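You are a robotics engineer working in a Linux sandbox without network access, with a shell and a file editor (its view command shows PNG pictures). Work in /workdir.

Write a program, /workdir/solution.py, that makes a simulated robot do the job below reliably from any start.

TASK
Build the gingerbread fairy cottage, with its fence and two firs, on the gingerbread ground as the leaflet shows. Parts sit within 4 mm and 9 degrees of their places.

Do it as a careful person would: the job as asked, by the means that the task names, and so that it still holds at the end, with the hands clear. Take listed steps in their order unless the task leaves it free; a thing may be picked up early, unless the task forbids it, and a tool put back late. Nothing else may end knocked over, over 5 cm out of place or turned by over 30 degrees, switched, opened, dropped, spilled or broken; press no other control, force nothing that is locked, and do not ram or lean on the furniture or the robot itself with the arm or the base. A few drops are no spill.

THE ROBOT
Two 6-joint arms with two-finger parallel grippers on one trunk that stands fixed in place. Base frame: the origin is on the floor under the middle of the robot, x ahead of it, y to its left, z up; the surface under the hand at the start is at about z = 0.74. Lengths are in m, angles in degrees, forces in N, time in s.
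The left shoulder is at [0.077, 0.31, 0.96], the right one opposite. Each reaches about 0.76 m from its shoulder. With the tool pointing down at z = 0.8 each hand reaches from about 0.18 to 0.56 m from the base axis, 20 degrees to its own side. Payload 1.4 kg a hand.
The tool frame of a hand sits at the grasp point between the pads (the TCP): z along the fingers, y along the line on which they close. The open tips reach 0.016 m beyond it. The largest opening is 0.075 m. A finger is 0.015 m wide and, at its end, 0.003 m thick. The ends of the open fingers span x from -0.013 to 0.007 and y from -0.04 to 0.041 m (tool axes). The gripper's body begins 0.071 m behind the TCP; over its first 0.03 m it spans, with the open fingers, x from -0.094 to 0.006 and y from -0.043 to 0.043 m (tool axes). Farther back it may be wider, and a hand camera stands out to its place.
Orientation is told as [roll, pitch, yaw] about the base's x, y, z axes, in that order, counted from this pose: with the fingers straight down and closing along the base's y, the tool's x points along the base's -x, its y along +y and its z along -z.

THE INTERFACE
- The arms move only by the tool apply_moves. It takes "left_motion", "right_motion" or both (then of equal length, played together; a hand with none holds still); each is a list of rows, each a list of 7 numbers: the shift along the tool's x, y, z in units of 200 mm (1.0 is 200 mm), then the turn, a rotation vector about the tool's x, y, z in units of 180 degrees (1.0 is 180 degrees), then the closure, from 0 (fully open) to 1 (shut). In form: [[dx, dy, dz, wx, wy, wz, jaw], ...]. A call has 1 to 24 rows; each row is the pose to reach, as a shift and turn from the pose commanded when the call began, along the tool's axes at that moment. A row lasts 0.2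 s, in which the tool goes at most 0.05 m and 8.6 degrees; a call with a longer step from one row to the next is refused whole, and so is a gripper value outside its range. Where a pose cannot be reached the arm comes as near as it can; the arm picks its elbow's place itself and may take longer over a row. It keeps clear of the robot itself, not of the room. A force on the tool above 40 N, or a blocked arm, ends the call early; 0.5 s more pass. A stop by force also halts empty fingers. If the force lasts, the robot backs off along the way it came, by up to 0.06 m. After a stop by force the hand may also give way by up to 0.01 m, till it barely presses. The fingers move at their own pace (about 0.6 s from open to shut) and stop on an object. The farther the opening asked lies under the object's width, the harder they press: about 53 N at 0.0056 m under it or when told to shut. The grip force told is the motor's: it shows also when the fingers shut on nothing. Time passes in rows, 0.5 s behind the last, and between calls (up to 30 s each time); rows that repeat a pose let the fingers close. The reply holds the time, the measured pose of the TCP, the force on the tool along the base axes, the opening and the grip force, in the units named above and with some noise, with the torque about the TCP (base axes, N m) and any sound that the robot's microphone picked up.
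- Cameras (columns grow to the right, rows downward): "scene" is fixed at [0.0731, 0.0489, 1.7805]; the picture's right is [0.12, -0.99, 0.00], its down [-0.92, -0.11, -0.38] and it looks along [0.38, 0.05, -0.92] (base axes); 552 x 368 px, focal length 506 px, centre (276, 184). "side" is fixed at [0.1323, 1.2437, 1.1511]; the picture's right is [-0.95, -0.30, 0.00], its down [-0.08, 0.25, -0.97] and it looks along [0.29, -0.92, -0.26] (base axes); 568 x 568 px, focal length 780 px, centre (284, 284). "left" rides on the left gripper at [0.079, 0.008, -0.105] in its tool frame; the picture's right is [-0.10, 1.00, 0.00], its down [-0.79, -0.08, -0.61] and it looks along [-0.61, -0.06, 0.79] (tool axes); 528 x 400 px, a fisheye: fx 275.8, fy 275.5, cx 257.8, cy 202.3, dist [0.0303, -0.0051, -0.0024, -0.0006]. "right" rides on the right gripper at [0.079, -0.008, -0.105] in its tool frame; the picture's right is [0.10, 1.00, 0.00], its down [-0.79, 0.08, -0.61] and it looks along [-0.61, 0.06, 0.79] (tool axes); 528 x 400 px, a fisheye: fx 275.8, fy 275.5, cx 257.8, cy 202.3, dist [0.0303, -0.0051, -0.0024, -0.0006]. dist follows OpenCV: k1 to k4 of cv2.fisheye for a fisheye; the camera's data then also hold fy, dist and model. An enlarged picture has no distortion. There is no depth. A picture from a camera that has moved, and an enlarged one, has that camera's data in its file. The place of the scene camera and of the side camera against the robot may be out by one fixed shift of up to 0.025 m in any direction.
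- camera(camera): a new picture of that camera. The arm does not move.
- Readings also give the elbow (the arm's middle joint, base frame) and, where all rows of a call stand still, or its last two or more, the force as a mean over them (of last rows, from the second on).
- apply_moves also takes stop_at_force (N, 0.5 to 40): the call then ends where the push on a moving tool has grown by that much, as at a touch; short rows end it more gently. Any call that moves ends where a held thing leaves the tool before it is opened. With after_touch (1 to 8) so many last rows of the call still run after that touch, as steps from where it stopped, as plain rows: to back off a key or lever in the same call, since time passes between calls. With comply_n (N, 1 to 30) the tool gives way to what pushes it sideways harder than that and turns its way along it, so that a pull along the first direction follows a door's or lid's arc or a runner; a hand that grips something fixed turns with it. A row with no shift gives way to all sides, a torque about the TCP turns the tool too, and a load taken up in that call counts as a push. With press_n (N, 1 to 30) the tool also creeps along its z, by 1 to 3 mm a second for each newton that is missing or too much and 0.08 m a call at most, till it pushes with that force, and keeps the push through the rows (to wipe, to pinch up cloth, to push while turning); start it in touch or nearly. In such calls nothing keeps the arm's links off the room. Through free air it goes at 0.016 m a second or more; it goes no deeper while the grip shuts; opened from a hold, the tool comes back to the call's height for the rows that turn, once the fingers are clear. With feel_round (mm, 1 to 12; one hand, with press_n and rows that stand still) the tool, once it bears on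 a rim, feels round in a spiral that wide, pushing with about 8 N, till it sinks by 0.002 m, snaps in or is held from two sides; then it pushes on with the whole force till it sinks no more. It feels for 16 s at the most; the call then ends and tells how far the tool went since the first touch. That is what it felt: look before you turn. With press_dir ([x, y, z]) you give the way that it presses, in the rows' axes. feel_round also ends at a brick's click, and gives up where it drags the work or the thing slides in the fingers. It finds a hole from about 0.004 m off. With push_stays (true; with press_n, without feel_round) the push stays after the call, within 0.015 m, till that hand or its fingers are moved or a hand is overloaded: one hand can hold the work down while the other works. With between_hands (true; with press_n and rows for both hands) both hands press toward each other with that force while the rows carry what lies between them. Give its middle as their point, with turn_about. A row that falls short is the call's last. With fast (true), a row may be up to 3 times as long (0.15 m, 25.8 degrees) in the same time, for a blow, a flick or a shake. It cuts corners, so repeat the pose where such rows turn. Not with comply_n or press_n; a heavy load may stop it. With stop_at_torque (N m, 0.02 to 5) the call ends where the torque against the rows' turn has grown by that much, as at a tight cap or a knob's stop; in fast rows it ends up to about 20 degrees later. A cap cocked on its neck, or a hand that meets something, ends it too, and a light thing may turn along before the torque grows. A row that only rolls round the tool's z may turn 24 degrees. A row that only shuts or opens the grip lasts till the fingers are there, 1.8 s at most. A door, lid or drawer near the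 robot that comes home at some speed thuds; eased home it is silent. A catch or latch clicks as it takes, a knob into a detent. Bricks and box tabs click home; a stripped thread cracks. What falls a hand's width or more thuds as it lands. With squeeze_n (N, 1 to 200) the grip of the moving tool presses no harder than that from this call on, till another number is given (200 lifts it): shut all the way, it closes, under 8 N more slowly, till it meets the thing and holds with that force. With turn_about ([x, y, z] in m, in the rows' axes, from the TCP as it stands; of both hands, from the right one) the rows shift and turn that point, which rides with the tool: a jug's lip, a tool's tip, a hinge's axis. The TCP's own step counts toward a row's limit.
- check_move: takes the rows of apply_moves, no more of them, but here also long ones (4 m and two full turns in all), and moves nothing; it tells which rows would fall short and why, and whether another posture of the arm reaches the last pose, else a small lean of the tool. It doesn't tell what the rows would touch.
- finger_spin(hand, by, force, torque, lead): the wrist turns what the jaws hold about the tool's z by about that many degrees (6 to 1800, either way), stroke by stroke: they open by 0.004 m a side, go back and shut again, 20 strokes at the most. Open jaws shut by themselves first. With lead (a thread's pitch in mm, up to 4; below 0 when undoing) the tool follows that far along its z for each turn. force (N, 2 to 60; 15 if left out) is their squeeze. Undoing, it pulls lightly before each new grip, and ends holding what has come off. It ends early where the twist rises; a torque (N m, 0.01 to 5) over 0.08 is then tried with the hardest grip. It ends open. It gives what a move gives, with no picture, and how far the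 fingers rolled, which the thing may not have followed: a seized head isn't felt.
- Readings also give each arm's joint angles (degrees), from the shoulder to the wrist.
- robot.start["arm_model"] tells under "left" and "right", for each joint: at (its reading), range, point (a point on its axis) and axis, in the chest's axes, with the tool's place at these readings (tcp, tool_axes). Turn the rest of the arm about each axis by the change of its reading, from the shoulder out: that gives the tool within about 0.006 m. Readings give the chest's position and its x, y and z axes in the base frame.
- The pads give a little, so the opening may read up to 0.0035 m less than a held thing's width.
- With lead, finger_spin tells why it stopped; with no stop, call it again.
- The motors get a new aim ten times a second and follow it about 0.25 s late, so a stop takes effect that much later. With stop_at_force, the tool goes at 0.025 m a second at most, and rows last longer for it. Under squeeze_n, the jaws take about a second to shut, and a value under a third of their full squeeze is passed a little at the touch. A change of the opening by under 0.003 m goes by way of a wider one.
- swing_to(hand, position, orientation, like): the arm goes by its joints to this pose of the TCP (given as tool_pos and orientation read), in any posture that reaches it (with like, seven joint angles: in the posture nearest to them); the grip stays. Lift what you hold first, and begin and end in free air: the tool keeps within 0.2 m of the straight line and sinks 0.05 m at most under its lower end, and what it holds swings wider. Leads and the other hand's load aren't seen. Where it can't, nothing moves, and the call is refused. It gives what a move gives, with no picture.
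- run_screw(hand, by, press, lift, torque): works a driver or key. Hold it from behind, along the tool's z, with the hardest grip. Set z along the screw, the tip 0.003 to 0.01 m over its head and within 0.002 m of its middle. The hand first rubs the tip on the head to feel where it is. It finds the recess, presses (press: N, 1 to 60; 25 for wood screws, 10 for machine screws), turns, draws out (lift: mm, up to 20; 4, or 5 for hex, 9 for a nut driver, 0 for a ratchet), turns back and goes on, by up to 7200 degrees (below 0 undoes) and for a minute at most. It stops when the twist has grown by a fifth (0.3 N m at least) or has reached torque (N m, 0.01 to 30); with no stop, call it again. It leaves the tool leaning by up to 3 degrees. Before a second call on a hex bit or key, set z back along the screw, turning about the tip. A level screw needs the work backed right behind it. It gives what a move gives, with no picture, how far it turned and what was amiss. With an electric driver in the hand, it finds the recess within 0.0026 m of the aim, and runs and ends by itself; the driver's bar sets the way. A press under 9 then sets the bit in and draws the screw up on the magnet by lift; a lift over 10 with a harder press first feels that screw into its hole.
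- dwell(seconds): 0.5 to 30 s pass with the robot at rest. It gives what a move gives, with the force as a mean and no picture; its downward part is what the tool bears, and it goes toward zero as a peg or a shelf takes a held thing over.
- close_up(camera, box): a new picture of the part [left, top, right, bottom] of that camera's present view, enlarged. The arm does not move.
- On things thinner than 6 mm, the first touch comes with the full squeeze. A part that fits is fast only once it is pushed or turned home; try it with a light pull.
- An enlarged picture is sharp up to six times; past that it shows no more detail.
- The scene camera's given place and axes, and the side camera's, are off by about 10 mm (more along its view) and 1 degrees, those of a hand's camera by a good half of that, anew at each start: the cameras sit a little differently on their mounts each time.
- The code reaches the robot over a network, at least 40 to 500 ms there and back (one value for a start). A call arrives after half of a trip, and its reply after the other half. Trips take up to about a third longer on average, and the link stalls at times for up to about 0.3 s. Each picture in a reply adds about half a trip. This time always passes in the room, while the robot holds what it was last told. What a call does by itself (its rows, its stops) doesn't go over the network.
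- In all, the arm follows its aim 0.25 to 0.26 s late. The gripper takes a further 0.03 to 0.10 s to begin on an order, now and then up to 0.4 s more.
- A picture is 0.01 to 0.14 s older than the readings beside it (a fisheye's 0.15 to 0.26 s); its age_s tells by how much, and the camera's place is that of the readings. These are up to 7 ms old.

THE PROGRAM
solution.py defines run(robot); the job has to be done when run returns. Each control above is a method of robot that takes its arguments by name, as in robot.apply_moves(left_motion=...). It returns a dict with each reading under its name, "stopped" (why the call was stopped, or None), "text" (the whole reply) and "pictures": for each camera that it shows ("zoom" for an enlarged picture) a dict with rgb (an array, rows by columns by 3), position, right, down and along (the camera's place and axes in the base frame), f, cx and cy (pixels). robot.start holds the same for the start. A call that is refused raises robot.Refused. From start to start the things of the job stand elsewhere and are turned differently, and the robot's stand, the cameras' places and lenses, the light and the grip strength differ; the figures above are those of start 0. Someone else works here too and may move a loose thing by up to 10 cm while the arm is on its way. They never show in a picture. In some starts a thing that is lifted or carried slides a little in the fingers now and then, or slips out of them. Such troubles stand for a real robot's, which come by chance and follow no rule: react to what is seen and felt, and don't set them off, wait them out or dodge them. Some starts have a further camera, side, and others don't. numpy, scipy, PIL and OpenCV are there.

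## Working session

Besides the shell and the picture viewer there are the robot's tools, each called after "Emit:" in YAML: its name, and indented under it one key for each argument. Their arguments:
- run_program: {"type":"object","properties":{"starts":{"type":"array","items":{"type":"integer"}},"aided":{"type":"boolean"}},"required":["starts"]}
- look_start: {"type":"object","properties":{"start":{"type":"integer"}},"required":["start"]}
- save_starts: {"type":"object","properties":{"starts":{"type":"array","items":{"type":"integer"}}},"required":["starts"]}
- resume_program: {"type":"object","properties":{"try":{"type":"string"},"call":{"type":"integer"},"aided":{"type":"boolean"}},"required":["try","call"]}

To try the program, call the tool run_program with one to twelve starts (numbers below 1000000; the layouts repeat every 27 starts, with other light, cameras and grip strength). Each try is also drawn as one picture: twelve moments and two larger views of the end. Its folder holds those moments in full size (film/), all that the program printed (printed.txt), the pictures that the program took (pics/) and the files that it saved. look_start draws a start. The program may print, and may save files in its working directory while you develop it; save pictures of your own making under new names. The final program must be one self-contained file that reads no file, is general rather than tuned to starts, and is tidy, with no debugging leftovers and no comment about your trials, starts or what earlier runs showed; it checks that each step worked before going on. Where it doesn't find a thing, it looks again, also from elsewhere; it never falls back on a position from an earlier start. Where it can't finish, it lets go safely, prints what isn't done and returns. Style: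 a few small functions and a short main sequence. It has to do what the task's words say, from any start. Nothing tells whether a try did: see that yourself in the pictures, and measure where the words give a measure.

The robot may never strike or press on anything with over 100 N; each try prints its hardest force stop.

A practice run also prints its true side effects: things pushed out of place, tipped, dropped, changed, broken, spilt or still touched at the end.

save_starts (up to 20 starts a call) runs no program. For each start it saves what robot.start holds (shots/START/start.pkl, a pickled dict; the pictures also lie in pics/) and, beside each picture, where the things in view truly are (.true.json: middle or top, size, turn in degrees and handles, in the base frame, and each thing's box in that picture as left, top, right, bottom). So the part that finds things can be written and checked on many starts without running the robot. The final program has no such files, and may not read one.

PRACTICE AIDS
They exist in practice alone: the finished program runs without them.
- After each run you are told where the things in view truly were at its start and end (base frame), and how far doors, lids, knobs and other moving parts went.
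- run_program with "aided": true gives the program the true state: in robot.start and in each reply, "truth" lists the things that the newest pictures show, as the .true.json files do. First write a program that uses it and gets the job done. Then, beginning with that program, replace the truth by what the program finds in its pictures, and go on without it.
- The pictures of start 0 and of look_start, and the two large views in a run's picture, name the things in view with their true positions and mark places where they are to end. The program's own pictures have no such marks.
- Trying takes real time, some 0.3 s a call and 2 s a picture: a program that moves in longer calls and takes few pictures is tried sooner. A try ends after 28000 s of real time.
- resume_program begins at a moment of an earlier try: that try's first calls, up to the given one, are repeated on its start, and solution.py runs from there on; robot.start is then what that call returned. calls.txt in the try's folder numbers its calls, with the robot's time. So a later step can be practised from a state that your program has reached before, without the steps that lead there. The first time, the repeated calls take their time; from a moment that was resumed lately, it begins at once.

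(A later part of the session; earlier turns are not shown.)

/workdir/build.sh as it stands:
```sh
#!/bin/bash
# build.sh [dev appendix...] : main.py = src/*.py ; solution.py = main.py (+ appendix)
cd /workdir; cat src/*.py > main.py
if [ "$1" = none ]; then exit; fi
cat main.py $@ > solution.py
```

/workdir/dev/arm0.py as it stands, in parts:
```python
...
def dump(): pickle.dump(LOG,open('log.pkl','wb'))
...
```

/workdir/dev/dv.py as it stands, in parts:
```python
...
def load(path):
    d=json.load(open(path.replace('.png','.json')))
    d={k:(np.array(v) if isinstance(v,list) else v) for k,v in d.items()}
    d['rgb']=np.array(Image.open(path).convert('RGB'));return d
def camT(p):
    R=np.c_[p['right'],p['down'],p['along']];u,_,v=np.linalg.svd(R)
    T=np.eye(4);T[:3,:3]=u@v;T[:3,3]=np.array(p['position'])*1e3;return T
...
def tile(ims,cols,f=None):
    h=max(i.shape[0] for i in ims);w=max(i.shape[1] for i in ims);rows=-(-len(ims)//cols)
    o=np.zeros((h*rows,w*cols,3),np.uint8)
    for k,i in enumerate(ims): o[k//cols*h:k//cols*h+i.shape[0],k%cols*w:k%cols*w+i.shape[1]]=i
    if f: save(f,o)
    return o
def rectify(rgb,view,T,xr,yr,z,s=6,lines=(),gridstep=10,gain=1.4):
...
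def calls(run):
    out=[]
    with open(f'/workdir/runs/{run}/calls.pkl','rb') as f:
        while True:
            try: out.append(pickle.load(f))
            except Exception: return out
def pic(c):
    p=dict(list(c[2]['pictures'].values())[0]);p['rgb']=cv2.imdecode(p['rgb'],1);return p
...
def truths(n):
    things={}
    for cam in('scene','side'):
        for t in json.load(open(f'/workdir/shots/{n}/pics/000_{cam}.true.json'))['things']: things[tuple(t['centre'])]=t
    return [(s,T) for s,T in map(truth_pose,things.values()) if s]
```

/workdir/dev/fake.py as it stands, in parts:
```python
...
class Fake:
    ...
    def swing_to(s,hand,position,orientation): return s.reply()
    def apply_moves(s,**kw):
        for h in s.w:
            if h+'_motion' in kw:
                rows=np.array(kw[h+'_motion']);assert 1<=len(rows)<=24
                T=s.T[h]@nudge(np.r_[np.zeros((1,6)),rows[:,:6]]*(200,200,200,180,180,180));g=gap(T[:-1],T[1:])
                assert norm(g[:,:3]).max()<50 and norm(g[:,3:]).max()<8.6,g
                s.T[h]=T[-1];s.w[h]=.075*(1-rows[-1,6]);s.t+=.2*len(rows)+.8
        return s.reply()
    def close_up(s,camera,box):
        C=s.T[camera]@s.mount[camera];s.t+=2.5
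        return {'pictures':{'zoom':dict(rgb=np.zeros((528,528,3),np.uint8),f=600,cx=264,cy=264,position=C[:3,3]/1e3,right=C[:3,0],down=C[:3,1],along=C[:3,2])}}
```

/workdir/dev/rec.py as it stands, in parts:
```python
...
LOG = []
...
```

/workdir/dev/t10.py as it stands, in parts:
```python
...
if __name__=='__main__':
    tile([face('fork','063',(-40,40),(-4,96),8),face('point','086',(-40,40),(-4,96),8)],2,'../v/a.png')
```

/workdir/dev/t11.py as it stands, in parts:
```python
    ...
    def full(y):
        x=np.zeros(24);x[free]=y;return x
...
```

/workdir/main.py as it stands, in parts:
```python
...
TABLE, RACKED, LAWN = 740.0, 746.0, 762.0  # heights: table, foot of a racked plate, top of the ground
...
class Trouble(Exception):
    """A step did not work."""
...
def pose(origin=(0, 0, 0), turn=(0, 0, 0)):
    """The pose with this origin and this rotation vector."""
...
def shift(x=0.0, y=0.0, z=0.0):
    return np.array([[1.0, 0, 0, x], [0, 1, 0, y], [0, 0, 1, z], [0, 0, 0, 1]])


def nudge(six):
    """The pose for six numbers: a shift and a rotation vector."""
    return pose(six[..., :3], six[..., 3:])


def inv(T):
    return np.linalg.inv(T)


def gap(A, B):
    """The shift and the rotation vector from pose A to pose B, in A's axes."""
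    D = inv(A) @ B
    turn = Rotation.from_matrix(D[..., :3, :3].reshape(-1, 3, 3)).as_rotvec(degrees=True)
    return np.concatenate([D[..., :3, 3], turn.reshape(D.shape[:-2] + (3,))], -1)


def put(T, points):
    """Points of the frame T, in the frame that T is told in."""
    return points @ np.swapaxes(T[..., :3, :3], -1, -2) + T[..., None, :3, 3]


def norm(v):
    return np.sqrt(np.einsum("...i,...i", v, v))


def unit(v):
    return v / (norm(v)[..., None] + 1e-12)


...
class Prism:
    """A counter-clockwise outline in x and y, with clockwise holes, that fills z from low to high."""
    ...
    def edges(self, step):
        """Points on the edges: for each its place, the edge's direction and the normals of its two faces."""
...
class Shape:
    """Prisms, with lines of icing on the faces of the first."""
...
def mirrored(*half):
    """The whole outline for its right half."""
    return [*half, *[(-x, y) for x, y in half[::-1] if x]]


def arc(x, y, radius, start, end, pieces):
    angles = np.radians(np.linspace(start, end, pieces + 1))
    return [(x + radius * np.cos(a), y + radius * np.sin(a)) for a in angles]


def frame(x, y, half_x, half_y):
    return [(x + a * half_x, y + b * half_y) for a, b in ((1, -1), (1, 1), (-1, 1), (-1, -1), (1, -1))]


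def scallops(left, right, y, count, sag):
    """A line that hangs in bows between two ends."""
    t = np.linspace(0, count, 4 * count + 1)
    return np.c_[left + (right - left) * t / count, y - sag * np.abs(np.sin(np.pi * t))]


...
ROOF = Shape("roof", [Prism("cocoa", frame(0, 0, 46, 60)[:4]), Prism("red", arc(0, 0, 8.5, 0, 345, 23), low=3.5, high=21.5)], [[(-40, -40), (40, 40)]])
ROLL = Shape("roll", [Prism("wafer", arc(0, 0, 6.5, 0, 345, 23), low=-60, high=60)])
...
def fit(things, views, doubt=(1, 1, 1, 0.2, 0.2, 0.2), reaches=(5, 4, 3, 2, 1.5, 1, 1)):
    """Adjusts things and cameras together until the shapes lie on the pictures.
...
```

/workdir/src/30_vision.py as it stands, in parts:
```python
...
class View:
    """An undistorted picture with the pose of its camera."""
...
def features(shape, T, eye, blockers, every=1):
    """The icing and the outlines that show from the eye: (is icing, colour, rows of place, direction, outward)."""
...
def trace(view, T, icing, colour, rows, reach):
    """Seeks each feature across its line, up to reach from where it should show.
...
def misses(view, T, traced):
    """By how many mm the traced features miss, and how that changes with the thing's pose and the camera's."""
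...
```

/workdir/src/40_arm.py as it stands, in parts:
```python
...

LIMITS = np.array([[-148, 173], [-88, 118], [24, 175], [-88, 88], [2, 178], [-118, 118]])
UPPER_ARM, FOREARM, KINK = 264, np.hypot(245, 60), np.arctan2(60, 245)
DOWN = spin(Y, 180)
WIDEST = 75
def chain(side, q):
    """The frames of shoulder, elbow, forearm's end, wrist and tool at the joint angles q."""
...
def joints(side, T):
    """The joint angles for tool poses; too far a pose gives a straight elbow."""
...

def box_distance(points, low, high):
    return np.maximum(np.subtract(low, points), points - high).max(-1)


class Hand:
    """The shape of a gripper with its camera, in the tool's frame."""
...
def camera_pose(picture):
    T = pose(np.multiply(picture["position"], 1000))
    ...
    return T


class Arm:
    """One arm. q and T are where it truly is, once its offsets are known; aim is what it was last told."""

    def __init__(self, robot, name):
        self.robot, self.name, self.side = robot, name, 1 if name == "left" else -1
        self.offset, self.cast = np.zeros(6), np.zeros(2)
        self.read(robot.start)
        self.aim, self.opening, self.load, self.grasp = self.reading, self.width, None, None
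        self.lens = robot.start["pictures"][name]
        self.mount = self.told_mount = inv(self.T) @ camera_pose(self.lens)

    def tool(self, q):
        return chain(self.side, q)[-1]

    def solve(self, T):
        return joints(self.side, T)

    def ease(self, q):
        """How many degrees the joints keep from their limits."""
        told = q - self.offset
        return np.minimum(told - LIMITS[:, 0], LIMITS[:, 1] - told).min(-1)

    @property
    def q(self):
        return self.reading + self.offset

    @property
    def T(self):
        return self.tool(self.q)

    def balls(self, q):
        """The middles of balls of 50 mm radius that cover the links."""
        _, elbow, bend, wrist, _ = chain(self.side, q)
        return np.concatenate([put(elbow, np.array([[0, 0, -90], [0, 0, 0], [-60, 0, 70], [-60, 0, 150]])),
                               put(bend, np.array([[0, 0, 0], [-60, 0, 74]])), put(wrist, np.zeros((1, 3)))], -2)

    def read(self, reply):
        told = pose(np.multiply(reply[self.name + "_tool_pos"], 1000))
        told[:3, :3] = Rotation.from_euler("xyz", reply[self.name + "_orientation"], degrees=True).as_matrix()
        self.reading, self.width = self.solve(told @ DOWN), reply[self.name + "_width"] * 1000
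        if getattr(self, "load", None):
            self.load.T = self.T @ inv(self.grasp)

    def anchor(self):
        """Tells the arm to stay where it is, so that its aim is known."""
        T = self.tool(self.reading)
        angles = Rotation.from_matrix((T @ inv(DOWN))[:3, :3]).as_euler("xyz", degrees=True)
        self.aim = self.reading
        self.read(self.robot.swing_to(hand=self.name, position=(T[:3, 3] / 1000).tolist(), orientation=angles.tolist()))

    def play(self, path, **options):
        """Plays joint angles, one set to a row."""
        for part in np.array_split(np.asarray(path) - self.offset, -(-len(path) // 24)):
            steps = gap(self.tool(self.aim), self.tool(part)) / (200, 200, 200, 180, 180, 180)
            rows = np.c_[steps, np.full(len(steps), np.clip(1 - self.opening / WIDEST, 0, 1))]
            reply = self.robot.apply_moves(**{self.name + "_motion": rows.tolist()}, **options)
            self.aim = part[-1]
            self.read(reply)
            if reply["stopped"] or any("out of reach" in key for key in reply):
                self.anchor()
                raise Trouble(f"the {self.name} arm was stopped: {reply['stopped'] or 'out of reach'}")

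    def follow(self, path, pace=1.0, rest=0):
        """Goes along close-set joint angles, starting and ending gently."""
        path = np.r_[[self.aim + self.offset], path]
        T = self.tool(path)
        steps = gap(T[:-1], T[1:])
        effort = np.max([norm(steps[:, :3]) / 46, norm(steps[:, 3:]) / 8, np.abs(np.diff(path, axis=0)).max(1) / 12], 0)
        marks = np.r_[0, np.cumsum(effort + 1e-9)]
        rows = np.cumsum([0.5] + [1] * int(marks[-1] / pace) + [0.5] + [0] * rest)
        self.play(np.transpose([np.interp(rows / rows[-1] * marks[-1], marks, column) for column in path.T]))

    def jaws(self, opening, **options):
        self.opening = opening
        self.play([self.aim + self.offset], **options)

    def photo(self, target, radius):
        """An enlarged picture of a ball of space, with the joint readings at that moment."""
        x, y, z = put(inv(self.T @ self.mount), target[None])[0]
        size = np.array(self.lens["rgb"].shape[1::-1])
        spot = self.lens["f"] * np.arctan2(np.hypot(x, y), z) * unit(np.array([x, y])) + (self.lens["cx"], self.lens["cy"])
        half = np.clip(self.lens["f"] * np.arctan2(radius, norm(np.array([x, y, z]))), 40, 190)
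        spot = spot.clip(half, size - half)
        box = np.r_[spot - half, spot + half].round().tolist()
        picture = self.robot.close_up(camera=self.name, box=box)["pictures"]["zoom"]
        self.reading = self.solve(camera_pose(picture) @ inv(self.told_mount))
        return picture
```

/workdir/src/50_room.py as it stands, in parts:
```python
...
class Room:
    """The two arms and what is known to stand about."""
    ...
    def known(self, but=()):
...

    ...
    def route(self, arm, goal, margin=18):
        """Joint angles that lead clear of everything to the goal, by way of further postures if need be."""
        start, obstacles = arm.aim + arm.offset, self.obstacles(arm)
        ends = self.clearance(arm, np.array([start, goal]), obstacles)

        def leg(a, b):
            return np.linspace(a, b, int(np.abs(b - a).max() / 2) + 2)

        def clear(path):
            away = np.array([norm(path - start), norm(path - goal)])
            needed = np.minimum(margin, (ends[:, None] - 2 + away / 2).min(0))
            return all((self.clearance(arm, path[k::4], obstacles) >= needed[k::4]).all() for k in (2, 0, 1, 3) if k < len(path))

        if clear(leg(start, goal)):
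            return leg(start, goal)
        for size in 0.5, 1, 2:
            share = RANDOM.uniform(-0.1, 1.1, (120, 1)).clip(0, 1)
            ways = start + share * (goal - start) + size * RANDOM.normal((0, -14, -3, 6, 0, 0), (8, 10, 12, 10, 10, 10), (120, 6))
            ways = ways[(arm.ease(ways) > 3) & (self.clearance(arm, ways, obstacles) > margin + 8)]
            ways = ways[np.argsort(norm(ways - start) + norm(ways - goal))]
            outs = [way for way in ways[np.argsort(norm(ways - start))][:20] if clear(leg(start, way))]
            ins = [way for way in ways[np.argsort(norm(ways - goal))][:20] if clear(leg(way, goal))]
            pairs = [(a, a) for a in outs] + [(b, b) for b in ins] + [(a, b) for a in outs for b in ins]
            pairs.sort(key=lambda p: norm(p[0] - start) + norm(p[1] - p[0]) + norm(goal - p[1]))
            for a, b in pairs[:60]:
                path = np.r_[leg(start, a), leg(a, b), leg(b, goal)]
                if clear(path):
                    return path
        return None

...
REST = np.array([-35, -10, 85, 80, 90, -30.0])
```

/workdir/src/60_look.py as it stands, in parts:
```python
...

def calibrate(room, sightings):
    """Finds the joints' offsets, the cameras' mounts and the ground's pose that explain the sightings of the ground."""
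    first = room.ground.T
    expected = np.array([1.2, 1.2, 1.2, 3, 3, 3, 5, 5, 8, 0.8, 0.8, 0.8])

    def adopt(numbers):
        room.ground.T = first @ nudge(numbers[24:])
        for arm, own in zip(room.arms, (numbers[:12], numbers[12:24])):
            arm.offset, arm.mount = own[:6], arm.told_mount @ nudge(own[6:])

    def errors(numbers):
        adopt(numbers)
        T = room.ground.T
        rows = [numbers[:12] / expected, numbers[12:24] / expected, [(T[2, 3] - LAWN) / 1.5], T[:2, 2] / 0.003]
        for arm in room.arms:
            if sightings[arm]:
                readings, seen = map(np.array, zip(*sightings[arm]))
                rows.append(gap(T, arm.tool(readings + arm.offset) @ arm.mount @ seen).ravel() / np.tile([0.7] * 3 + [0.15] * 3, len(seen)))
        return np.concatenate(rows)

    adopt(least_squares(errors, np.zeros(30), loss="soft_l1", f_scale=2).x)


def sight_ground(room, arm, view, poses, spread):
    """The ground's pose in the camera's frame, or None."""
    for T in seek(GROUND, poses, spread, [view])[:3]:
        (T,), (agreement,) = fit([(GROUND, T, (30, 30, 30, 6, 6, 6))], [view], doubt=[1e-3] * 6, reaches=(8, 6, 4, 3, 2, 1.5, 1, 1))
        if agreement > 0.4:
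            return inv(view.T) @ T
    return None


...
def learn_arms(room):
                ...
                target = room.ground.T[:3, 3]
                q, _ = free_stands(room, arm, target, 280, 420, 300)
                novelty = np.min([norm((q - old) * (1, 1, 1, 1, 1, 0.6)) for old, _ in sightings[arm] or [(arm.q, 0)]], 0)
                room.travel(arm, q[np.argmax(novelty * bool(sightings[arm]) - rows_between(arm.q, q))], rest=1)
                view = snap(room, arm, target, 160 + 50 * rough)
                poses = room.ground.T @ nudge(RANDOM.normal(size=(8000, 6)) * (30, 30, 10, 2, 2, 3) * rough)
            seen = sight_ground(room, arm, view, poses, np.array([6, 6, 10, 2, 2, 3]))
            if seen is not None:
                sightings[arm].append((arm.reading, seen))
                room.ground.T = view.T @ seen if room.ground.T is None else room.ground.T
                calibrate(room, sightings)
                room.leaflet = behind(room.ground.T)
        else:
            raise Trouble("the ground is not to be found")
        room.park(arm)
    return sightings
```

```bash
cd /workdir && python3 - <<'E'
s=open('src/40_arm.py').read()
i=s.index('class Arm:')
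s=s[:i]+'''class Arm:
    """One arm. q is what its motors read and aim is what they were last told; T is where the tool truly is."""

    def __init__(self, robot, name):
        self.robot, self.name, self.side = robot, name, 1 if name == "left" else -1
        self.offset, self.base, self.cast = np.zeros(6), np.eye(4), np.zeros(2)
        self.load = self.grasp = None
        self.read(robot.start)
        self.aim, self.opening = self.q, self.width
        self.lens = robot.start["pictures"][name]
        self.mount = self.told_mount = inv(self.T) @ camera_pose(self.lens)

    def told(self, q):
        return chain(self.side, q)[-1]

    def tool(self, q):
        return self.base @ self.told(q + self.offset)

    def solve(self, T):
        return joints(self.side, inv(self.base) @ T) - self.offset

    @property
    def T(self):
        return self.tool(self.q)

    def balls(self, q):
        """The middles of balls of 50 mm radius that cover the links."""
        _, elbow, bend, wrist, _ = (self.base @ link for link in chain(self.side, q + self.offset))
        return np.concatenate([put(elbow, np.array([[0, 0, -90], [0, 0, 0], [-60, 0, 70], [-60, 0, 150]])),
                               put(bend, np.array([[0, 0, 0], [-60, 0, 74]])), put(wrist, np.zeros((1, 3)))], -2)

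    def read(self, reply):
        told = pose(np.multiply(reply[self.name + "_tool_pos"], 1000))
        told[:3, :3] = Rotation.from_euler("xyz", reply[self.name + "_orientation"], degrees=True).as_matrix()
        self.note(told @ DOWN)
        self.width = reply[self.name + "_width"] * 1000

    def note(self, told):
        self.q = joints(self.side, told)
        if self.load:
            self.load.T = self.T @ inv(self.grasp)

    def anchor(self):
        """Tells the arm to stay where it is, so that its aim is known."""
        self.aim, T = self.q, self.told(self.q)
        angles = Rotation.from_matrix((T @ inv(DOWN))[:3, :3]).as_euler("xyz", degrees=True)
        self.read(self.robot.swing_to(hand=self.name, position=(T[:3, 3] / 1000).tolist(), orientation=angles.tolist()))

    def play(self, path, **options):
        """Plays joint angles, one set to a row."""
        for part in np.array_split(np.asarray(path), -(-len(path) // 24)):
            steps = gap(self.told(self.aim), self.told(part)) / (200, 200, 200, 180, 180, 180)
            rows = np.c_[steps, np.full(len(steps), np.clip(1 - self.opening / WIDEST, 0, 1))]
            reply = self.robot.apply_moves(**{self.name + "_motion": rows.tolist()}, **options)
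            self.aim = part[-1]
            self.read(reply)
            if reply["stopped"] or any("out of reach" in key for key in reply):
                self.anchor()
                raise Trouble(f"the {self.name} arm was stopped: {reply['stopped'] or 'out of reach'}")

    def follow(self, path, pace=1.0, rest=0):
        """Goes along close-set joint angles, starting and ending gently."""
        path = np.r_[[self.aim], path]
        T = self.told(path)
        steps = gap(T[:-1], T[1:])
        effort = np.max([norm(steps[:, :3]) / 46, norm(steps[:, 3:]) / 8, np.abs(np.diff(path, axis=0)).max(1) / 12], 0)
        marks = np.r_[0, np.cumsum(effort + 1e-9)]
        rows = np.cumsum([0.5] + [1] * int(marks[-1] / pace) + [0.5] + [0] * rest)
        self.play(np.transpose([np.interp(rows / rows[-1] * marks[-1], marks, column) for column in path.T]))

    def jaws(self, opening, **options):
        self.opening = opening
        self.play([self.aim], **options)

    def photo(self, target, radius):
        """An enlarged picture of a ball of space."""
        x, y, z = put(inv(self.T @ self.mount), target[None])[0]
        size = np.array(self.lens["rgb"].shape[1::-1])
        spot = self.lens["f"] * np.arctan2(np.hypot(x, y), z) * unit(np.array([x, y])) + (self.lens["cx"], self.lens["cy"])
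        half = np.clip(self.lens["f"] * np.arctan2(radius, norm(np.array([x, y, z]))), 40, 190)
        spot = spot.clip(half, size - half)
        box = np.r_[spot - half, spot + half].round().tolist()
        picture = self.robot.close_up(camera=self.name, box=box)["pictures"]["zoom"]
        self.note(camera_pose(picture) @ inv(self.told_mount))
        return picture
'''
s=s.replace('[24, 175]','[34, 175]')
s=s.replace('''def box_distance(''','''def ease(q):
    """How many degrees the joints keep from their limits."""
    return np.minimum(q - LIMITS[:, 0], LIMITS[:, 1] - q).min(-1)


def box_distance(''')
open('src/40_arm.py','w').write(s)
s=open('src/50_room.py').read()
s=s.replace('arm.ease(','ease(').replace('arm.aim + arm.offset','arm.aim')
open('src/50_room.py','w').write(s)
s=open('src/60_look.py').read()
i=s.index('def calibrate');j=s.index('def sight_ground')
s=s[:i]+'''def calibrate(room, sightings):
    """Finds the ground's pose, and each arm's joint offsets, camera mount and base, that explain the sightings."""
    first = room.ground.T
    usual = np.r_[0, 0.6, np.zeros(14), -0.55, 0]
    leeway = np.r_[0.7, 0.5, 0.6, 4, 3, 3.5, 5, 5, 9, 0.5, 0.5, 0.5, 20, 10, 5, 0.5, 0.4, 0.1]

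    def errors(numbers):
        T = room.ground.T = first @ nudge(numbers[36:])
        rows = [numbers[:36], [(T[2, 3] - LAWN) / 0.5], T[:2, 2] / 0.002]
        for arm, own in zip(room.arms, usual + leeway * numbers[:36].reshape(2, 18)):
            foot = shift(60, 300 * arm.side, 960)
            arm.offset, arm.mount, arm.base = own[:6], arm.told_mount @ nudge(own[6:12]), foot @ nudge(own[12:]) @ inv(foot)
            rows.append((arm.tool(REST) - arm.told(REST))[:3, 3] / 6)
            if sightings[arm]:
                q, seen = map(np.array, zip(*sightings[arm]))
                rows.append((gap(T, arm.tool(q) @ arm.mount @ seen) / np.repeat([0.7, 0.15], 3)).ravel())
        return np.concatenate(rows)

    errors(least_squares(errors, np.zeros(42), loss="soft_l1", f_scale=2).x)


'''+s[j:]
s=s.replace('arm.reading','arm.q')
open('src/60_look.py','w').write(s)
E
./build.sh none
cd dev; cat >> dv.py <<'E'
def room9(n):
    "calibrated room and views of run 009"
    C=calls(f'009_start{n}');LOG,parts=pickle.load(open(f'/workdir/runs/009_start{n}/log.pkl','rb'));cal,G=pickle.load(open(f'/workdir/runs/009_start{n}/cal.pkl','rb'))
    class R: start=pickle.load(open(f'/workdir/shots/{n}/start.pkl','rb'))
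    room=Room(R);room.ground.T=G
    calibrate(room,{a:cal[a.name][3] for a in room.arms})
    out=[]
    for e in LOG:
        a=room.arms[e['arm']=='right'];p=pic(C[e['call']]);T=a.tool(e['reading'])
        out.append((e['tag'],p,T@a.mount,[(Hand(e['width']),T)],a))
    return room,out,parts
E
cat > t12.py <<'E'
from dv import *
for n in (1,6,7,10):
    t=time.time();room,V,parts=room9(n)
    print(n,gap(truths(n)[0][1],room.ground.T),[a.offset for a in room.arms],time.time()-t)
    tr=truths(n)[1:]
    for k in sorted({v[0] for v in V if isinstance(v[0],int)}):
        shape,T0=tr[k]
        if shape in(ROOF,ROLL): continue
        views=[View(p,T,blockers=b+tr[:k]+tr[k+1:]) for tag,p,T,b,a in V if tag==k]
        (T,),(q,)=fit([(shape,T0,(8,8,8,3,3,3))],views,reaches=(10,8,6,4,3,2,1.5,1,1))
        print('  ',shape.name,round(q,2),(T[:3,3]-T0[:3,3]).round(1),gap(T0,T)[3:].round(1),np.abs([gap(v.T,w[2]) for v,w in zip(views,[w for w in V if w[0]==k])]).max(0))
E
python3 t12.py
```

```text
1 [-2.57  2.16 -0.01 -0.01  0.04 -0.24] [array([-0.02,  0.6 , -0.19,  1.5 ,  0.18, -0.88]), array([ 0.51,  0.78, -0.12, -0.56,  1.79,  0.83])] 3.373866319656372
   doorway gable 0.53 [1.4 3.1 2.2] [ 0.6  0.  -0.4] [0.97 0.9  1.39 0.16 0.17 0.12]
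   window gable 0.57 [2.3 3.4 2.6] [ 0.9 -0.2 -0.4] [0.83 1.68 0.77 0.22 0.12 0.07]
   door 0.74 [ 1.9  2.5 -0.8] [ 0.9 -1.   0. ] [0.28 0.44 0.64 0.09 0.05 0.03]
   fence 0.59 [3.8 2.6 1.2] [ 4.7 -0.1 -1.2] [0.17 0.45 0.25 0.07 0.08 0.07]
   wall 0.6 [2.1 3.8 0.6] [ 0.6 -0.   0.1] [0.34 0.75 0.86 0.14 0.06 0.04]
   forked fir 0.57 [1.8 2.4 2.4] [ 0.4 -0.7 -0.4] [0.26 0.31 0.21 0.05 0.07 0.02]
   pointed fir 0.64 [ 4.5  1.4 -5.1] [ 0.6 -0.6  0.3] [1.16 0.42 0.51 0.14 0.33 0.06]
6 [-4.43 -4.24 -0.09 -0.04  0.02  0.21] [array([-0.75,  0.29,  0.05, -0.42, -2.23,  5.51]), array([ 0.2 ,  0.67, -0.02, -6.68, -0.58, -2.67])] 4.423930406570435
   doorway gable 0.49 [ 2.8  8.7 -0.2] [ 0.9  0.8 -1. ] [0.19 0.77 0.58 0.03 0.08 0.13]
   window gable 0.58 [1.9 6.9 5. ] [ 1.7  0.4 -0.2] [0.37 1.89 0.91 0.23 0.18 0.11]
   door 0.78 [ 4.5  3.7 -2.6] [ 0.8 -0.   0.1] [0.88 0.68 0.39 0.13 0.17 0.06]
   fence 0.5 [ 0.3  1.5 -0.8] [-4.9 -0.   0.2] [0.38 0.7  0.51 0.12 0.07 0.07]
   wall 0.56 [ 5.9 10.5 -0.4] [ 4.8  1.1 -1. ] [0.78 0.13 0.65 0.11 0.1  0.12]
   forked fir 0.43 [5.3 1.4 1.7] [0.5 0.  0.3] [0.68 0.6  0.35 0.13 0.13 0.04]
   pointed fir 0.46 [ 5.3  3.6 -1.1] [ 0.7  0.6 -0.1] [0.66 0.36 0.23 0.06 0.08 0.02]
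7 [-5.28 -2.96  0.06 -0.03  0.04  0.06] [array([-0.42,  0.47, -0.02,  5.67, -0.59,  1.23]), array([-0.24,  0.89,  0.29, -0.1 , -1.37,  2.89])] 3.3099920749664307
   doorway gable 0.32 [0.1 6.2 0.2] [ 0.5 -0.  -0.3] [0.77 0.84 0.82 0.15 0.19 0.11]
   window gable 0.28 [ 3.1 10.6  1.9] [ 2.9  0.9 -3.2] [0.95 1.47 0.72 0.17 0.23 0.06]
   door 0.68 [-1.4  5.4 -0.4] [ 1.4  0.2 -0.1] [0.83 0.6  0.41 0.07 0.11 0.09]
   fence 0.47 [1.6 1.  1.2] [ 7.2 -0.5  0.9] [0.86 0.42 0.67 0.16 0.08 0.09]
   wall 0.59 [-1.8  8.3  3.7] [ 3.3 -0.  -0. ] [1.08 0.31 0.17 0.09 0.17 0.04]
   forked fir 0.5 [-1.9  4.   1.8] [ 0.  -0.   0.2] [0.62 0.15 0.1  0.02 0.09 0.03]
   pointed fir 0.51 [-1.9  4.9 -0.7] [-0.3 -0.5 -0.4] [0.48 0.56 0.24 0.09 0.05 0.02]
10 [-4.57  6.55  0.02  0.01  0.06  0.34] [array([ 0.68,  0.51, -0.5 ,  0.52,  3.87, -2.84]), array([-0.05,  0.18, -0.53, -3.19, -1.16,  5.77])] 2.662534236907959
   doorway gable 0.43 [ 5.7  4.2 -2.6] [ 0.3  0.2 -0.1] [0.39 0.49 0.35 0.08 0.05 0.07]
   window gable 0.38 [ 4.1  5.5 -2.5] [ 0.5  0.3 -0.1] [2.6  1.4  1.1  0.24 0.46 0.14]
   door 0.59 [9.3 0.7 0.3] [ 4.9 -1.   2.8] [0.64 0.24 0.22 0.06 0.09 0.02]
   fence 0.6 [10.8  2.9  0.9] [ 9.  -0.1 -0.2] [0.76 0.2  0.45 0.09 0.08 0.05]
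   wall 0.63 [ 5.1  4.7 -3.3] [0.3 0.1 0.2] [1.05 0.7  0.87 0.09 0.17 0.04]
   forked fir 0.46 [ 8.8  4.6 -0.4] [ 2.6 -0.4 -1.2] [0.4  0.87 0.5  0.15 0.06 0.03]
   pointed fir 0.46 [ 8.3  0.6 -2.4] [ 1.5 -3.9  0.6] [0.43 0.12 0.17 0.03 0.07 0.04]
```

```bash
cd /workdir/dev && cat > shp.py <<'E'
from dv import *
P=dict(gb=58,gk=32,ex=78,ey=62,e2x=72,e2y=71,hx=65.5,hy=65,so=45.5,soy=85,sb=42,si=36.5,siy=92,s2x=35,s2y=95,gt=130,
 vx=33,vy=91,vt=124,scx=30,scy=86,scs=6,dw=16,db=14,dy=47,dr=16,diw=18,dib=12,dir_=18,diy=47,wy=52,wr=13,wir=15,
 wso=44.5,wsi=35.5,wst=30,wc=2,wfy=32.5,wfx=14,wfh=12.5,wsx=32,wsy=56,wss=5,
 oy=43,oiw=10,oib=16,oiy=43,oir=10,
 fs=41,fn=39,fb=15,ft=41,fry=31,frx=42,fp=18,
 t0=4,t1x=20,t1y=30,t1w=28,t2x=12,t2y=56,t2w=19,ktop=9.3,ks=4.5,ksb=47.5,kc=2,ptop=1.5,ps=4.5,psb=36.5,pc=2,
 i1y=18,i1a=8,i1b=26,i1s=5,i2y=41,i2a=8,i2b=21,i2s=5,i3y=68,i3b=11,i3s=5,ktab=24)
def lines(p):
    class p_: pass
    q=p_();q.__dict__.update(p);p=q
    G=mirrored((p.gb,0),(p.gb,p.gk),(p.ex,p.ey),(p.e2x,p.e2y),(p.hx,p.hy),(p.so,p.soy),(p.so,p.sb),(p.si,p.sb),(p.si,p.siy),(p.s2x,p.s2y),(0,p.gt))
    GI=[[(-p.vx,p.vy),(0,p.vt),(p.vx,p.vy)],scallops(-p.scx,p.scx,p.scy,4,p.scs)]
    def tiers(y): return [(36,y),(36,y+p.t0),(p.t1x,y+p.t1y),(p.t1w,y+p.t1y),(p.t2x,y+p.t2y),(p.t2w,y+p.t2y)]
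    def snow(y): return [scallops(s*a,s*b,y+h,2,g) for s in(1,-1) for a,b,h,g in((p.i1a,p.i1b,p.i1y,p.i1s),(p.i2a,p.i2b,p.i2y,p.i2s))]
    return {'doorway gable':('ginger',[G,[(p.dw,p.db),(-p.dw,p.db),*arc(0,p.dy,p.dr,180,0,6)]],GI+[[(p.diw,p.dib),(-p.diw,p.dib),*arc(0,p.diy,p.dir_,180,0,6),(p.diw,p.dib)]]),
    'window gable':('ginger',[G,arc(0,p.wy,p.wr,360,30,11)],GI+[arc(0,p.wy,p.wir,0,360,12)]),
    'wall':('ginger',[mirrored((p.wsi-p.wc,0),(p.wsi,p.wc),(p.wsi,p.wst),(p.wso,p.wst),(p.wso,p.wc),(p.wso+p.wc,0),(58,0),(58,60))],[frame(0,p.wfy,p.wfx,p.wfh),[(0,p.wfy-p.wfh),(0,p.wfy+p.wfh)],[(-p.wfx,p.wfy),(p.wfx,p.wfy)],scallops(-p.wsx,p.wsx,p.wsy,4,p.wss)]),
    'door':('red',[[(-15,0),(15,0),*arc(0,p.oy,15,0,180,6)]],[[(-p.oiw,p.oib),(p.oiw,p.oib),*arc(0,p.oiy,p.oir,0,180,6),(-p.oiw,p.oib)]]),
    'fence':('ginger',[mirrored((45,0),(45,p.fs),(36,50),(27,p.fn),(18,50),(9,p.fn),(0,50))],[[(x*p.fp,p.fb),(x*p.fp,p.ft)] for x in range(-2,3)]+[[(-p.frx,p.fry),(p.frx,p.fry)]]),
    'forked fir':('fir',[mirrored((p.ktab,0),(p.ktab,12),*tiers(12),(p.ktop,84),(p.ks+p.kc,84),(p.ks,84-p.kc),(p.ks,p.ksb))],snow(12)),
    'pointed fir':('fir',[mirrored((p.ps,p.psb),(p.ps,p.pc),(p.ps+p.pc,0),*tiers(0),(p.ptop,92))],snow(0)+[scallops(-p.i3b,p.i3b,p.i3y,2,p.i3s)])}
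def shapes(p): return {n:Shape(n,[Prism(c,L[0],L[1:])],I,step=2) for n,(c,L,I) in lines(p).items()}
def segs(p,n,icing):
    c,L,I=lines(p)[n]
    ls=[np.array(l,float) for l in I] if icing else [np.array([*l,l[0]],float) for l in L]
    return np.concatenate([np.stack([l[:-1],l[1:]],1) for l in ls])
if __name__=='__main__':
    F=pickle.load(open('t1.pkl','rb'));names=dict(wall='wall',dgab='doorway gable',wgab='window gable',door='door',fence='fence',fork='forked fir',point='pointed fir')
    sets=[]
    for (n,f),(s,T) in F.items():
        p=load(f'../runs/006_start{s}/pics/{f}_zoom.png');sets.append([names[n],T,[(p,camT(p),[])]])
    for n in (1,6,7,10):
        room,V,parts=room9(n);tr=truths(n)[1:]
        for k in sorted({v[0] for v in V if isinstance(v[0],int)}):
            if tr[k][0] not in(ROOF,ROLL): sets.append([tr[k][0].name,pose((3,4,0))@tr[k][1],[(p,T,b+tr[:k]+tr[k+1:]) for tag,p,T,b,a in V if tag==k]])
    keys=list(P)
    for it in range(4):
        S=shapes(P);H=np.eye(len(keys)+3)/4;g=np.zeros(len(keys)+3);qs=[]
        base={(n,i):segs(P,n,i) for n in S for i in(0,1)}
        dS={k:np.array([segs({**P,key:P[key]+.01},*k)-v for key in keys])/.01 for k,v in base.items()}
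        for e in sets:
            n=e[0];views=[View(p,T,blockers=b) for p,T,b in e[2]]
            (e[1],),(q,)=fit([(S[n],e[1],(8,8,8,5,5,5))],views,reaches=(8,6,4,3,2,1.5,1,1) if it==0 else (3,2,1.5,1,1));qs.append(q)
            if q<.45: continue
            for v in views:
                Js=[];ms=[]
                for icing,colour,rows in features(S[n],e[1],v.T[:3,3],[(S[n],e[1]),*v.blockers]):
                    t,_=trace(v,e[1],icing,colour,rows,2.5 if it<2 else 1.5)
                    if not len(t): continue
                    m,own,_=misses(v,e[1],t);sg=base[n,int(icing)];a=sg[:,0];d=sg[:,1]-a
                    u=(np.einsum('nsi,si->ns',t[:,None,:2]-a,d)/(d*d).sum(1)).clip(0,1);j=norm(a+u[...,None]*d-t[:,None,:2]).argmin(1);u=u[np.arange(len(j)),j]
                    D=dS[n,int(icing)][:,j];dp=D[:,:,0]*(1-u[:,None])+D[:,:,1]*u[:,None]
                    zs=own[:,2]*np.sign(t[:,2])
                    Js.append(np.c_[np.einsum('kni,ni->nk',dp,own[:,:2]),zs*(not icing),zs*icing,0*zs+(not icing),own]);ms.append(m)
                J=np.concatenate(Js);m=np.concatenate(ms);w=2/(1+(m/(.8 if it<2 else .4))**2)**2
                A=(J.T*w)@J;b=(J.T*w)@m;K=np.linalg.inv(A[-6:,-6:]+np.eye(6)*.5)
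                H+=A[:-6,:-6]-A[:-6,-6:]@K@A[-6:,:-6];g+=b[:-6]-A[:-6,-6:]@K@b[-6:]
        x=-np.linalg.solve(H,g)
        for k,d in zip(keys,x): P[k]+=d
        print(it,np.mean(qs).round(3),'half,bead,bias',x[-3:],flush=True)
    sd=np.sqrt(np.diag(np.linalg.inv(H)))
    print(', '.join(f'{k}={P[k]:.1f}'+('?' if s>.3 else '') for k,s in zip(keys,sd)))
    pickle.dump((P,[(e[0],e[1]) for e in sets]),open('shp.pkl','wb'))
E
time python3 shp.py
```

```text
0 0.585 half,bead,bias [-0.25  0.18  0.04]
1 0.654 half,bead,bias [-0.3   0.17  0.08]
2 0.66 half,bead,bias [-0.2   0.09  0.06]
3 0.661 half,bead,bias [-0.2   0.09  0.05]
gb=58.1, gk=28.4?, ex=80.0, ey=61.3?, e2x=73.1, e2y=69.5, hx=66.5, hy=62.9, so=47.1, soy=82.4, sb=40.6, si=37.6, siy=88.3?, s2x=34.8?, s2y=94.6?, gt=129.6, vx=32.4?, vy=90.4?, vt=122.7, scx=30.2, scy=84.1, scs=5.0, dw=15.2, db=14.3, dy=46.3?, dr=15.2, diw=18.0, dib=11.7, dir_=18.1, diy=47.0, wy=52.0, wr=12.7, wir=15.1, wso=44.7, wsi=35.7, wst=30.8, wc=1.3?, wfy=33.2, wfx=14.0, wfh=12.2, wsx=32.1, wsy=56.7, wss=5.2, oy=42.3?, oiw=10.2, oib=16.5, oiy=42.9?, oir=10.3, fs=38.9, fn=38.9, fb=15.0?, ft=41.0?, fry=31.6, frx=42.0?, fp=18.1, t0=3.0, t1x=19.1, t1y=30.6, t1w=28.2, t2x=12.2, t2y=56.8, t2w=19.3, ktop=10.7, ks=4.7, ksb=47.3, kc=1.9?, ptop=-0.2, ps=4.6, psb=37.2?, pc=2.2?, i1y=17.8, i1a=8.2, i1b=26.1, i1s=5.0?, i2y=41.0?, i2a=8.2, i2b=21.1, i2s=4.9?, i3y=68.8?, i3b=11.1, i3s=5.2?, ktab=23.8
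real	0m39.466s
user	1m0.875s
sys	0m0.304s
```

```bash
cd /workdir/dev && python3 - <<'E'
import json,collections
S=collections.defaultdict(set)
for n in range(14):
    for t in json.load(open(f'../shots/{n}/pics/000_scene.true.json'))['things']: S[t['name']].add(tuple(t['size']))
for k,v in S.items(): print(k,v)
E
cat > t13.py <<'E'
from shp import *
P,poses=pickle.load(open('shp.pkl','rb'));S=shapes(P)
F=pickle.load(open('t1.pkl','rb'));ims=[]
for k,((n,f),(s,T)) in enumerate(F.items()):
    if f not in('038','061'): continue
    name,T=poses[k];p=load(f'../runs/006_start{s}/pics/{f}_zoom.png');v=View(p,camT(p));sh=S[name]
    z=3.5*np.sign(put(inv(T),v.T[:3,3][None])[0,2])
    ims.append(rectify(p['rgb'],v,T,(-84,84),(-4,134),z,5.5,[e[:2] for e in sh.edges[0][::2,0]]+[e[:2] for e in sh.icing[::2,0]],gain=1.7))
tile(ims,2,'../v/a.png')
E
python3 t13.py
```

```text
Traceback (most recent call last):
  File "<stdin>", line 4, in <module>
KeyError: 'size'
```

View /workdir/v/a.png

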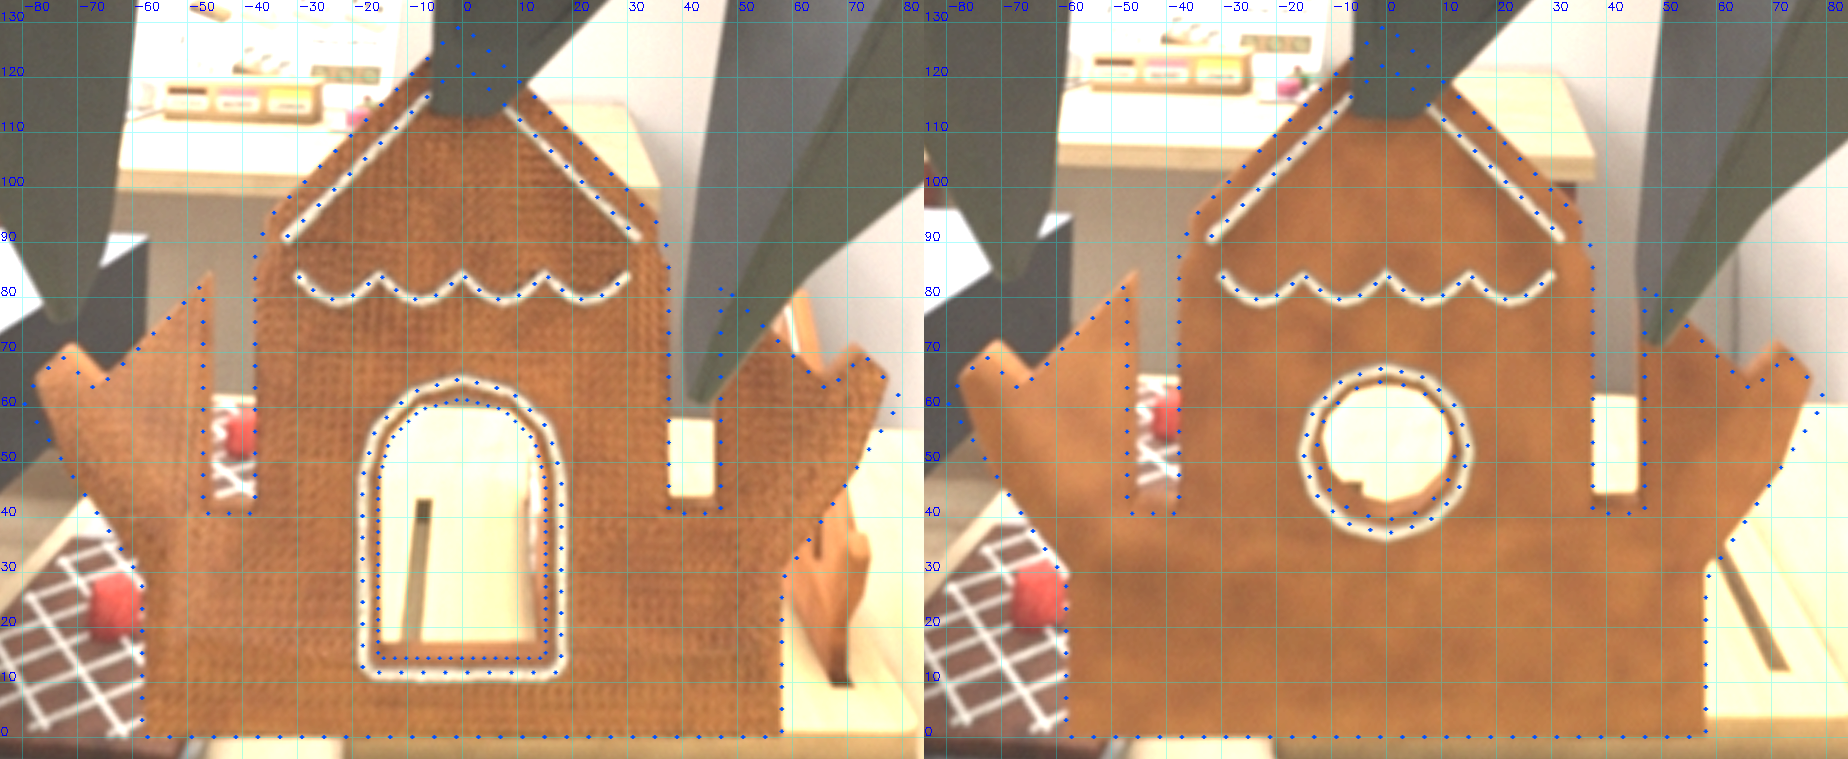

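```bash
cd /workdir/dev && python3 - <<'E'
import json,collections
S=collections.defaultdict(set)
for n in range(14):
    for t in json.load(open(f'../shots/{n}/pics/000_scene.true.json'))['things']: S[t['name']].add(tuple(t.get('size',())))
for k,v in S.items(): print(k,v)
s=open('shp.py').read()
s=s.replace("(p.gb,p.gk),(p.ex,p.ey)","(p.gb,p.gk),(p.mx,p.my),(p.ex,p.ey)").replace("P=dict(gb=58,gk=32,ex=78,ey=62,e2x=72,e2y=71,hx=65.5,hy=65,so=45.5,soy=85,sb=42,si=36.5,siy=92,s2x=35,s2y=95,","P=dict(gb=58,gk=30,mx=72,my=48,ex=78,ey=64.5,e2x=72.3,e2y=70.5,hx=66,hy=64,so=46.5,soy=83.5,sb=41.5,si=37.5,siy=88,s2x=34.5,s2y=95.5,").replace("scy=86,scs=6","scy=84,scs=5").replace('vt=124','vt=123').replace('fs=41','fs=39')
open('shp.py','w').write(s)
E
python3 shp.py
cat > t14.py <<'E'
from dv import *
ims=[]
for n,k in((1,11),(7,10)):
    room,V,parts=room9(n);tr=truths(n)[1:];shape,T0=tr[k]
    vs=[(p,View(p,T,blockers=b)) for tag,p,T,b,a in V if tag==k]
    sh=Shape("roof",[Prism("cocoa",frame(0,0,46,60)[:4])])
    (T,),(q,)=fit([(sh,pose((3,4,0))@T0,(8,8,8,5,5,5))],[v for p,v in vs],reaches=(14,12,10,8,6,4,3,2,1.5,1,1));print(q,T[:3,3],T0[:3,3],gap(T0,T))
    p,v=max(vs,key=lambda e:unit(e[1].T[:3,3]-T[:3,3])[2])
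    ims.append(rectify(p['rgb'],v,T,(-52,52),(-66,66),3.9,6.5,[e[:2] for e in sh.edges[0][:,0]],gain=1.5))
tile(ims,2,'../v/a.png')
E
python3 t14.py
```

```text
gingerbread ground {(0.32, 0.22, 0.022)}
doorway gable {(0.156, 0.007, 0.13)}
window gable {(0.156, 0.007, 0.13)}
cottage door {(0.03, 0.007, 0.058)}
cottage fence {(0.09, 0.007, 0.05)}
cottage wall {(0.116, 0.007, 0.06)}
forked fir half {(0.072, 0.007, 0.084)}
pointed fir half {(0.072, 0.007, 0.092)}
cottage roof {(0.092, 0.12, 0.025)}
wafer ridge roll {(0.013, 0.12, 0.013)}
marble roof board {(0.28, 0.1, 0.008)}
moss brownie {(0.05, 0.085, 0.02)}
green brownie box right front ear {()}
marble brownie board {(0.1, 0.24, 0.008)}
marble wafer board {(0.16, 0.06, 0.016)}
fir drying rack {(0.21, 0.15, 0.018)}
0 0.615 half,bead,bias [-0.3   0.2   0.08]
1 0.663 half,bead,bias [-0.31  0.19  0.09]
2 0.666 half,bead,bias [-0.21  0.11  0.06]
3 0.667 half,bead,bias [-0.21  0.11  0.05]
gb=58.5, gk=29.7?, mx=72.5?, my=47.9?, ex=78.6, ey=64.8, e2x=73.4, e2y=69.8, hx=66.9, hy=63.3, so=47.4, soy=82.8, sb=40.8, si=37.9, siy=83.8?, s2x=35.3, s2y=94.9, gt=130.4, vx=32.7?, vy=90.7?, vt=123.3, scx=30.4, scy=84.5, scs=5.0, dw=15.3, db=14.4, dy=46.8?, dr=15.3, diw=18.2, dib=11.8, dir_=18.2, diy=47.2, wy=52.3, wr=12.8, wir=15.2, wso=44.7, wsi=35.7, wst=30.8, wc=1.3?, wfy=33.2, wfx=14.0, wfh=12.2, wsx=32.1, wsy=56.7, wss=5.2, oy=42.2?, oiw=10.2, oib=16.5, oiy=42.9?, oir=10.3, fs=38.9, fn=38.9, fb=15.0?, ft=41.0?, fry=31.8, frx=42.0?, fp=18.1, t0=3.0, t1x=19.1, t1y=30.6, t1w=28.2, t2x=12.2, t2y=56.8, t2w=19.3, ktop=10.7, ks=4.7, ksb=47.4, kc=2.0?, ptop=-0.2, ps=4.6, psb=37.2?, pc=2.2?, i1y=17.8, i1a=8.2, i1b=26.0, i1s=5.0?, i2y=41.1?, i2a=8.2, i2b=21.0, i2s=4.9?, i3y=68.8?, i3b=11.0, i3s=5.2?, ktab=23.8
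0.9443155452436195 [331.2  154.59 744.73] [331. 152. 743.] [-0.07  2.59  1.73  0.09  0.24  0.23]
0.9472295514511874 [322.25 528.1  753.52] [328. 520. 751.] [ 9.85 -1.32  2.52  0.21 -0.49 -0.19]
```

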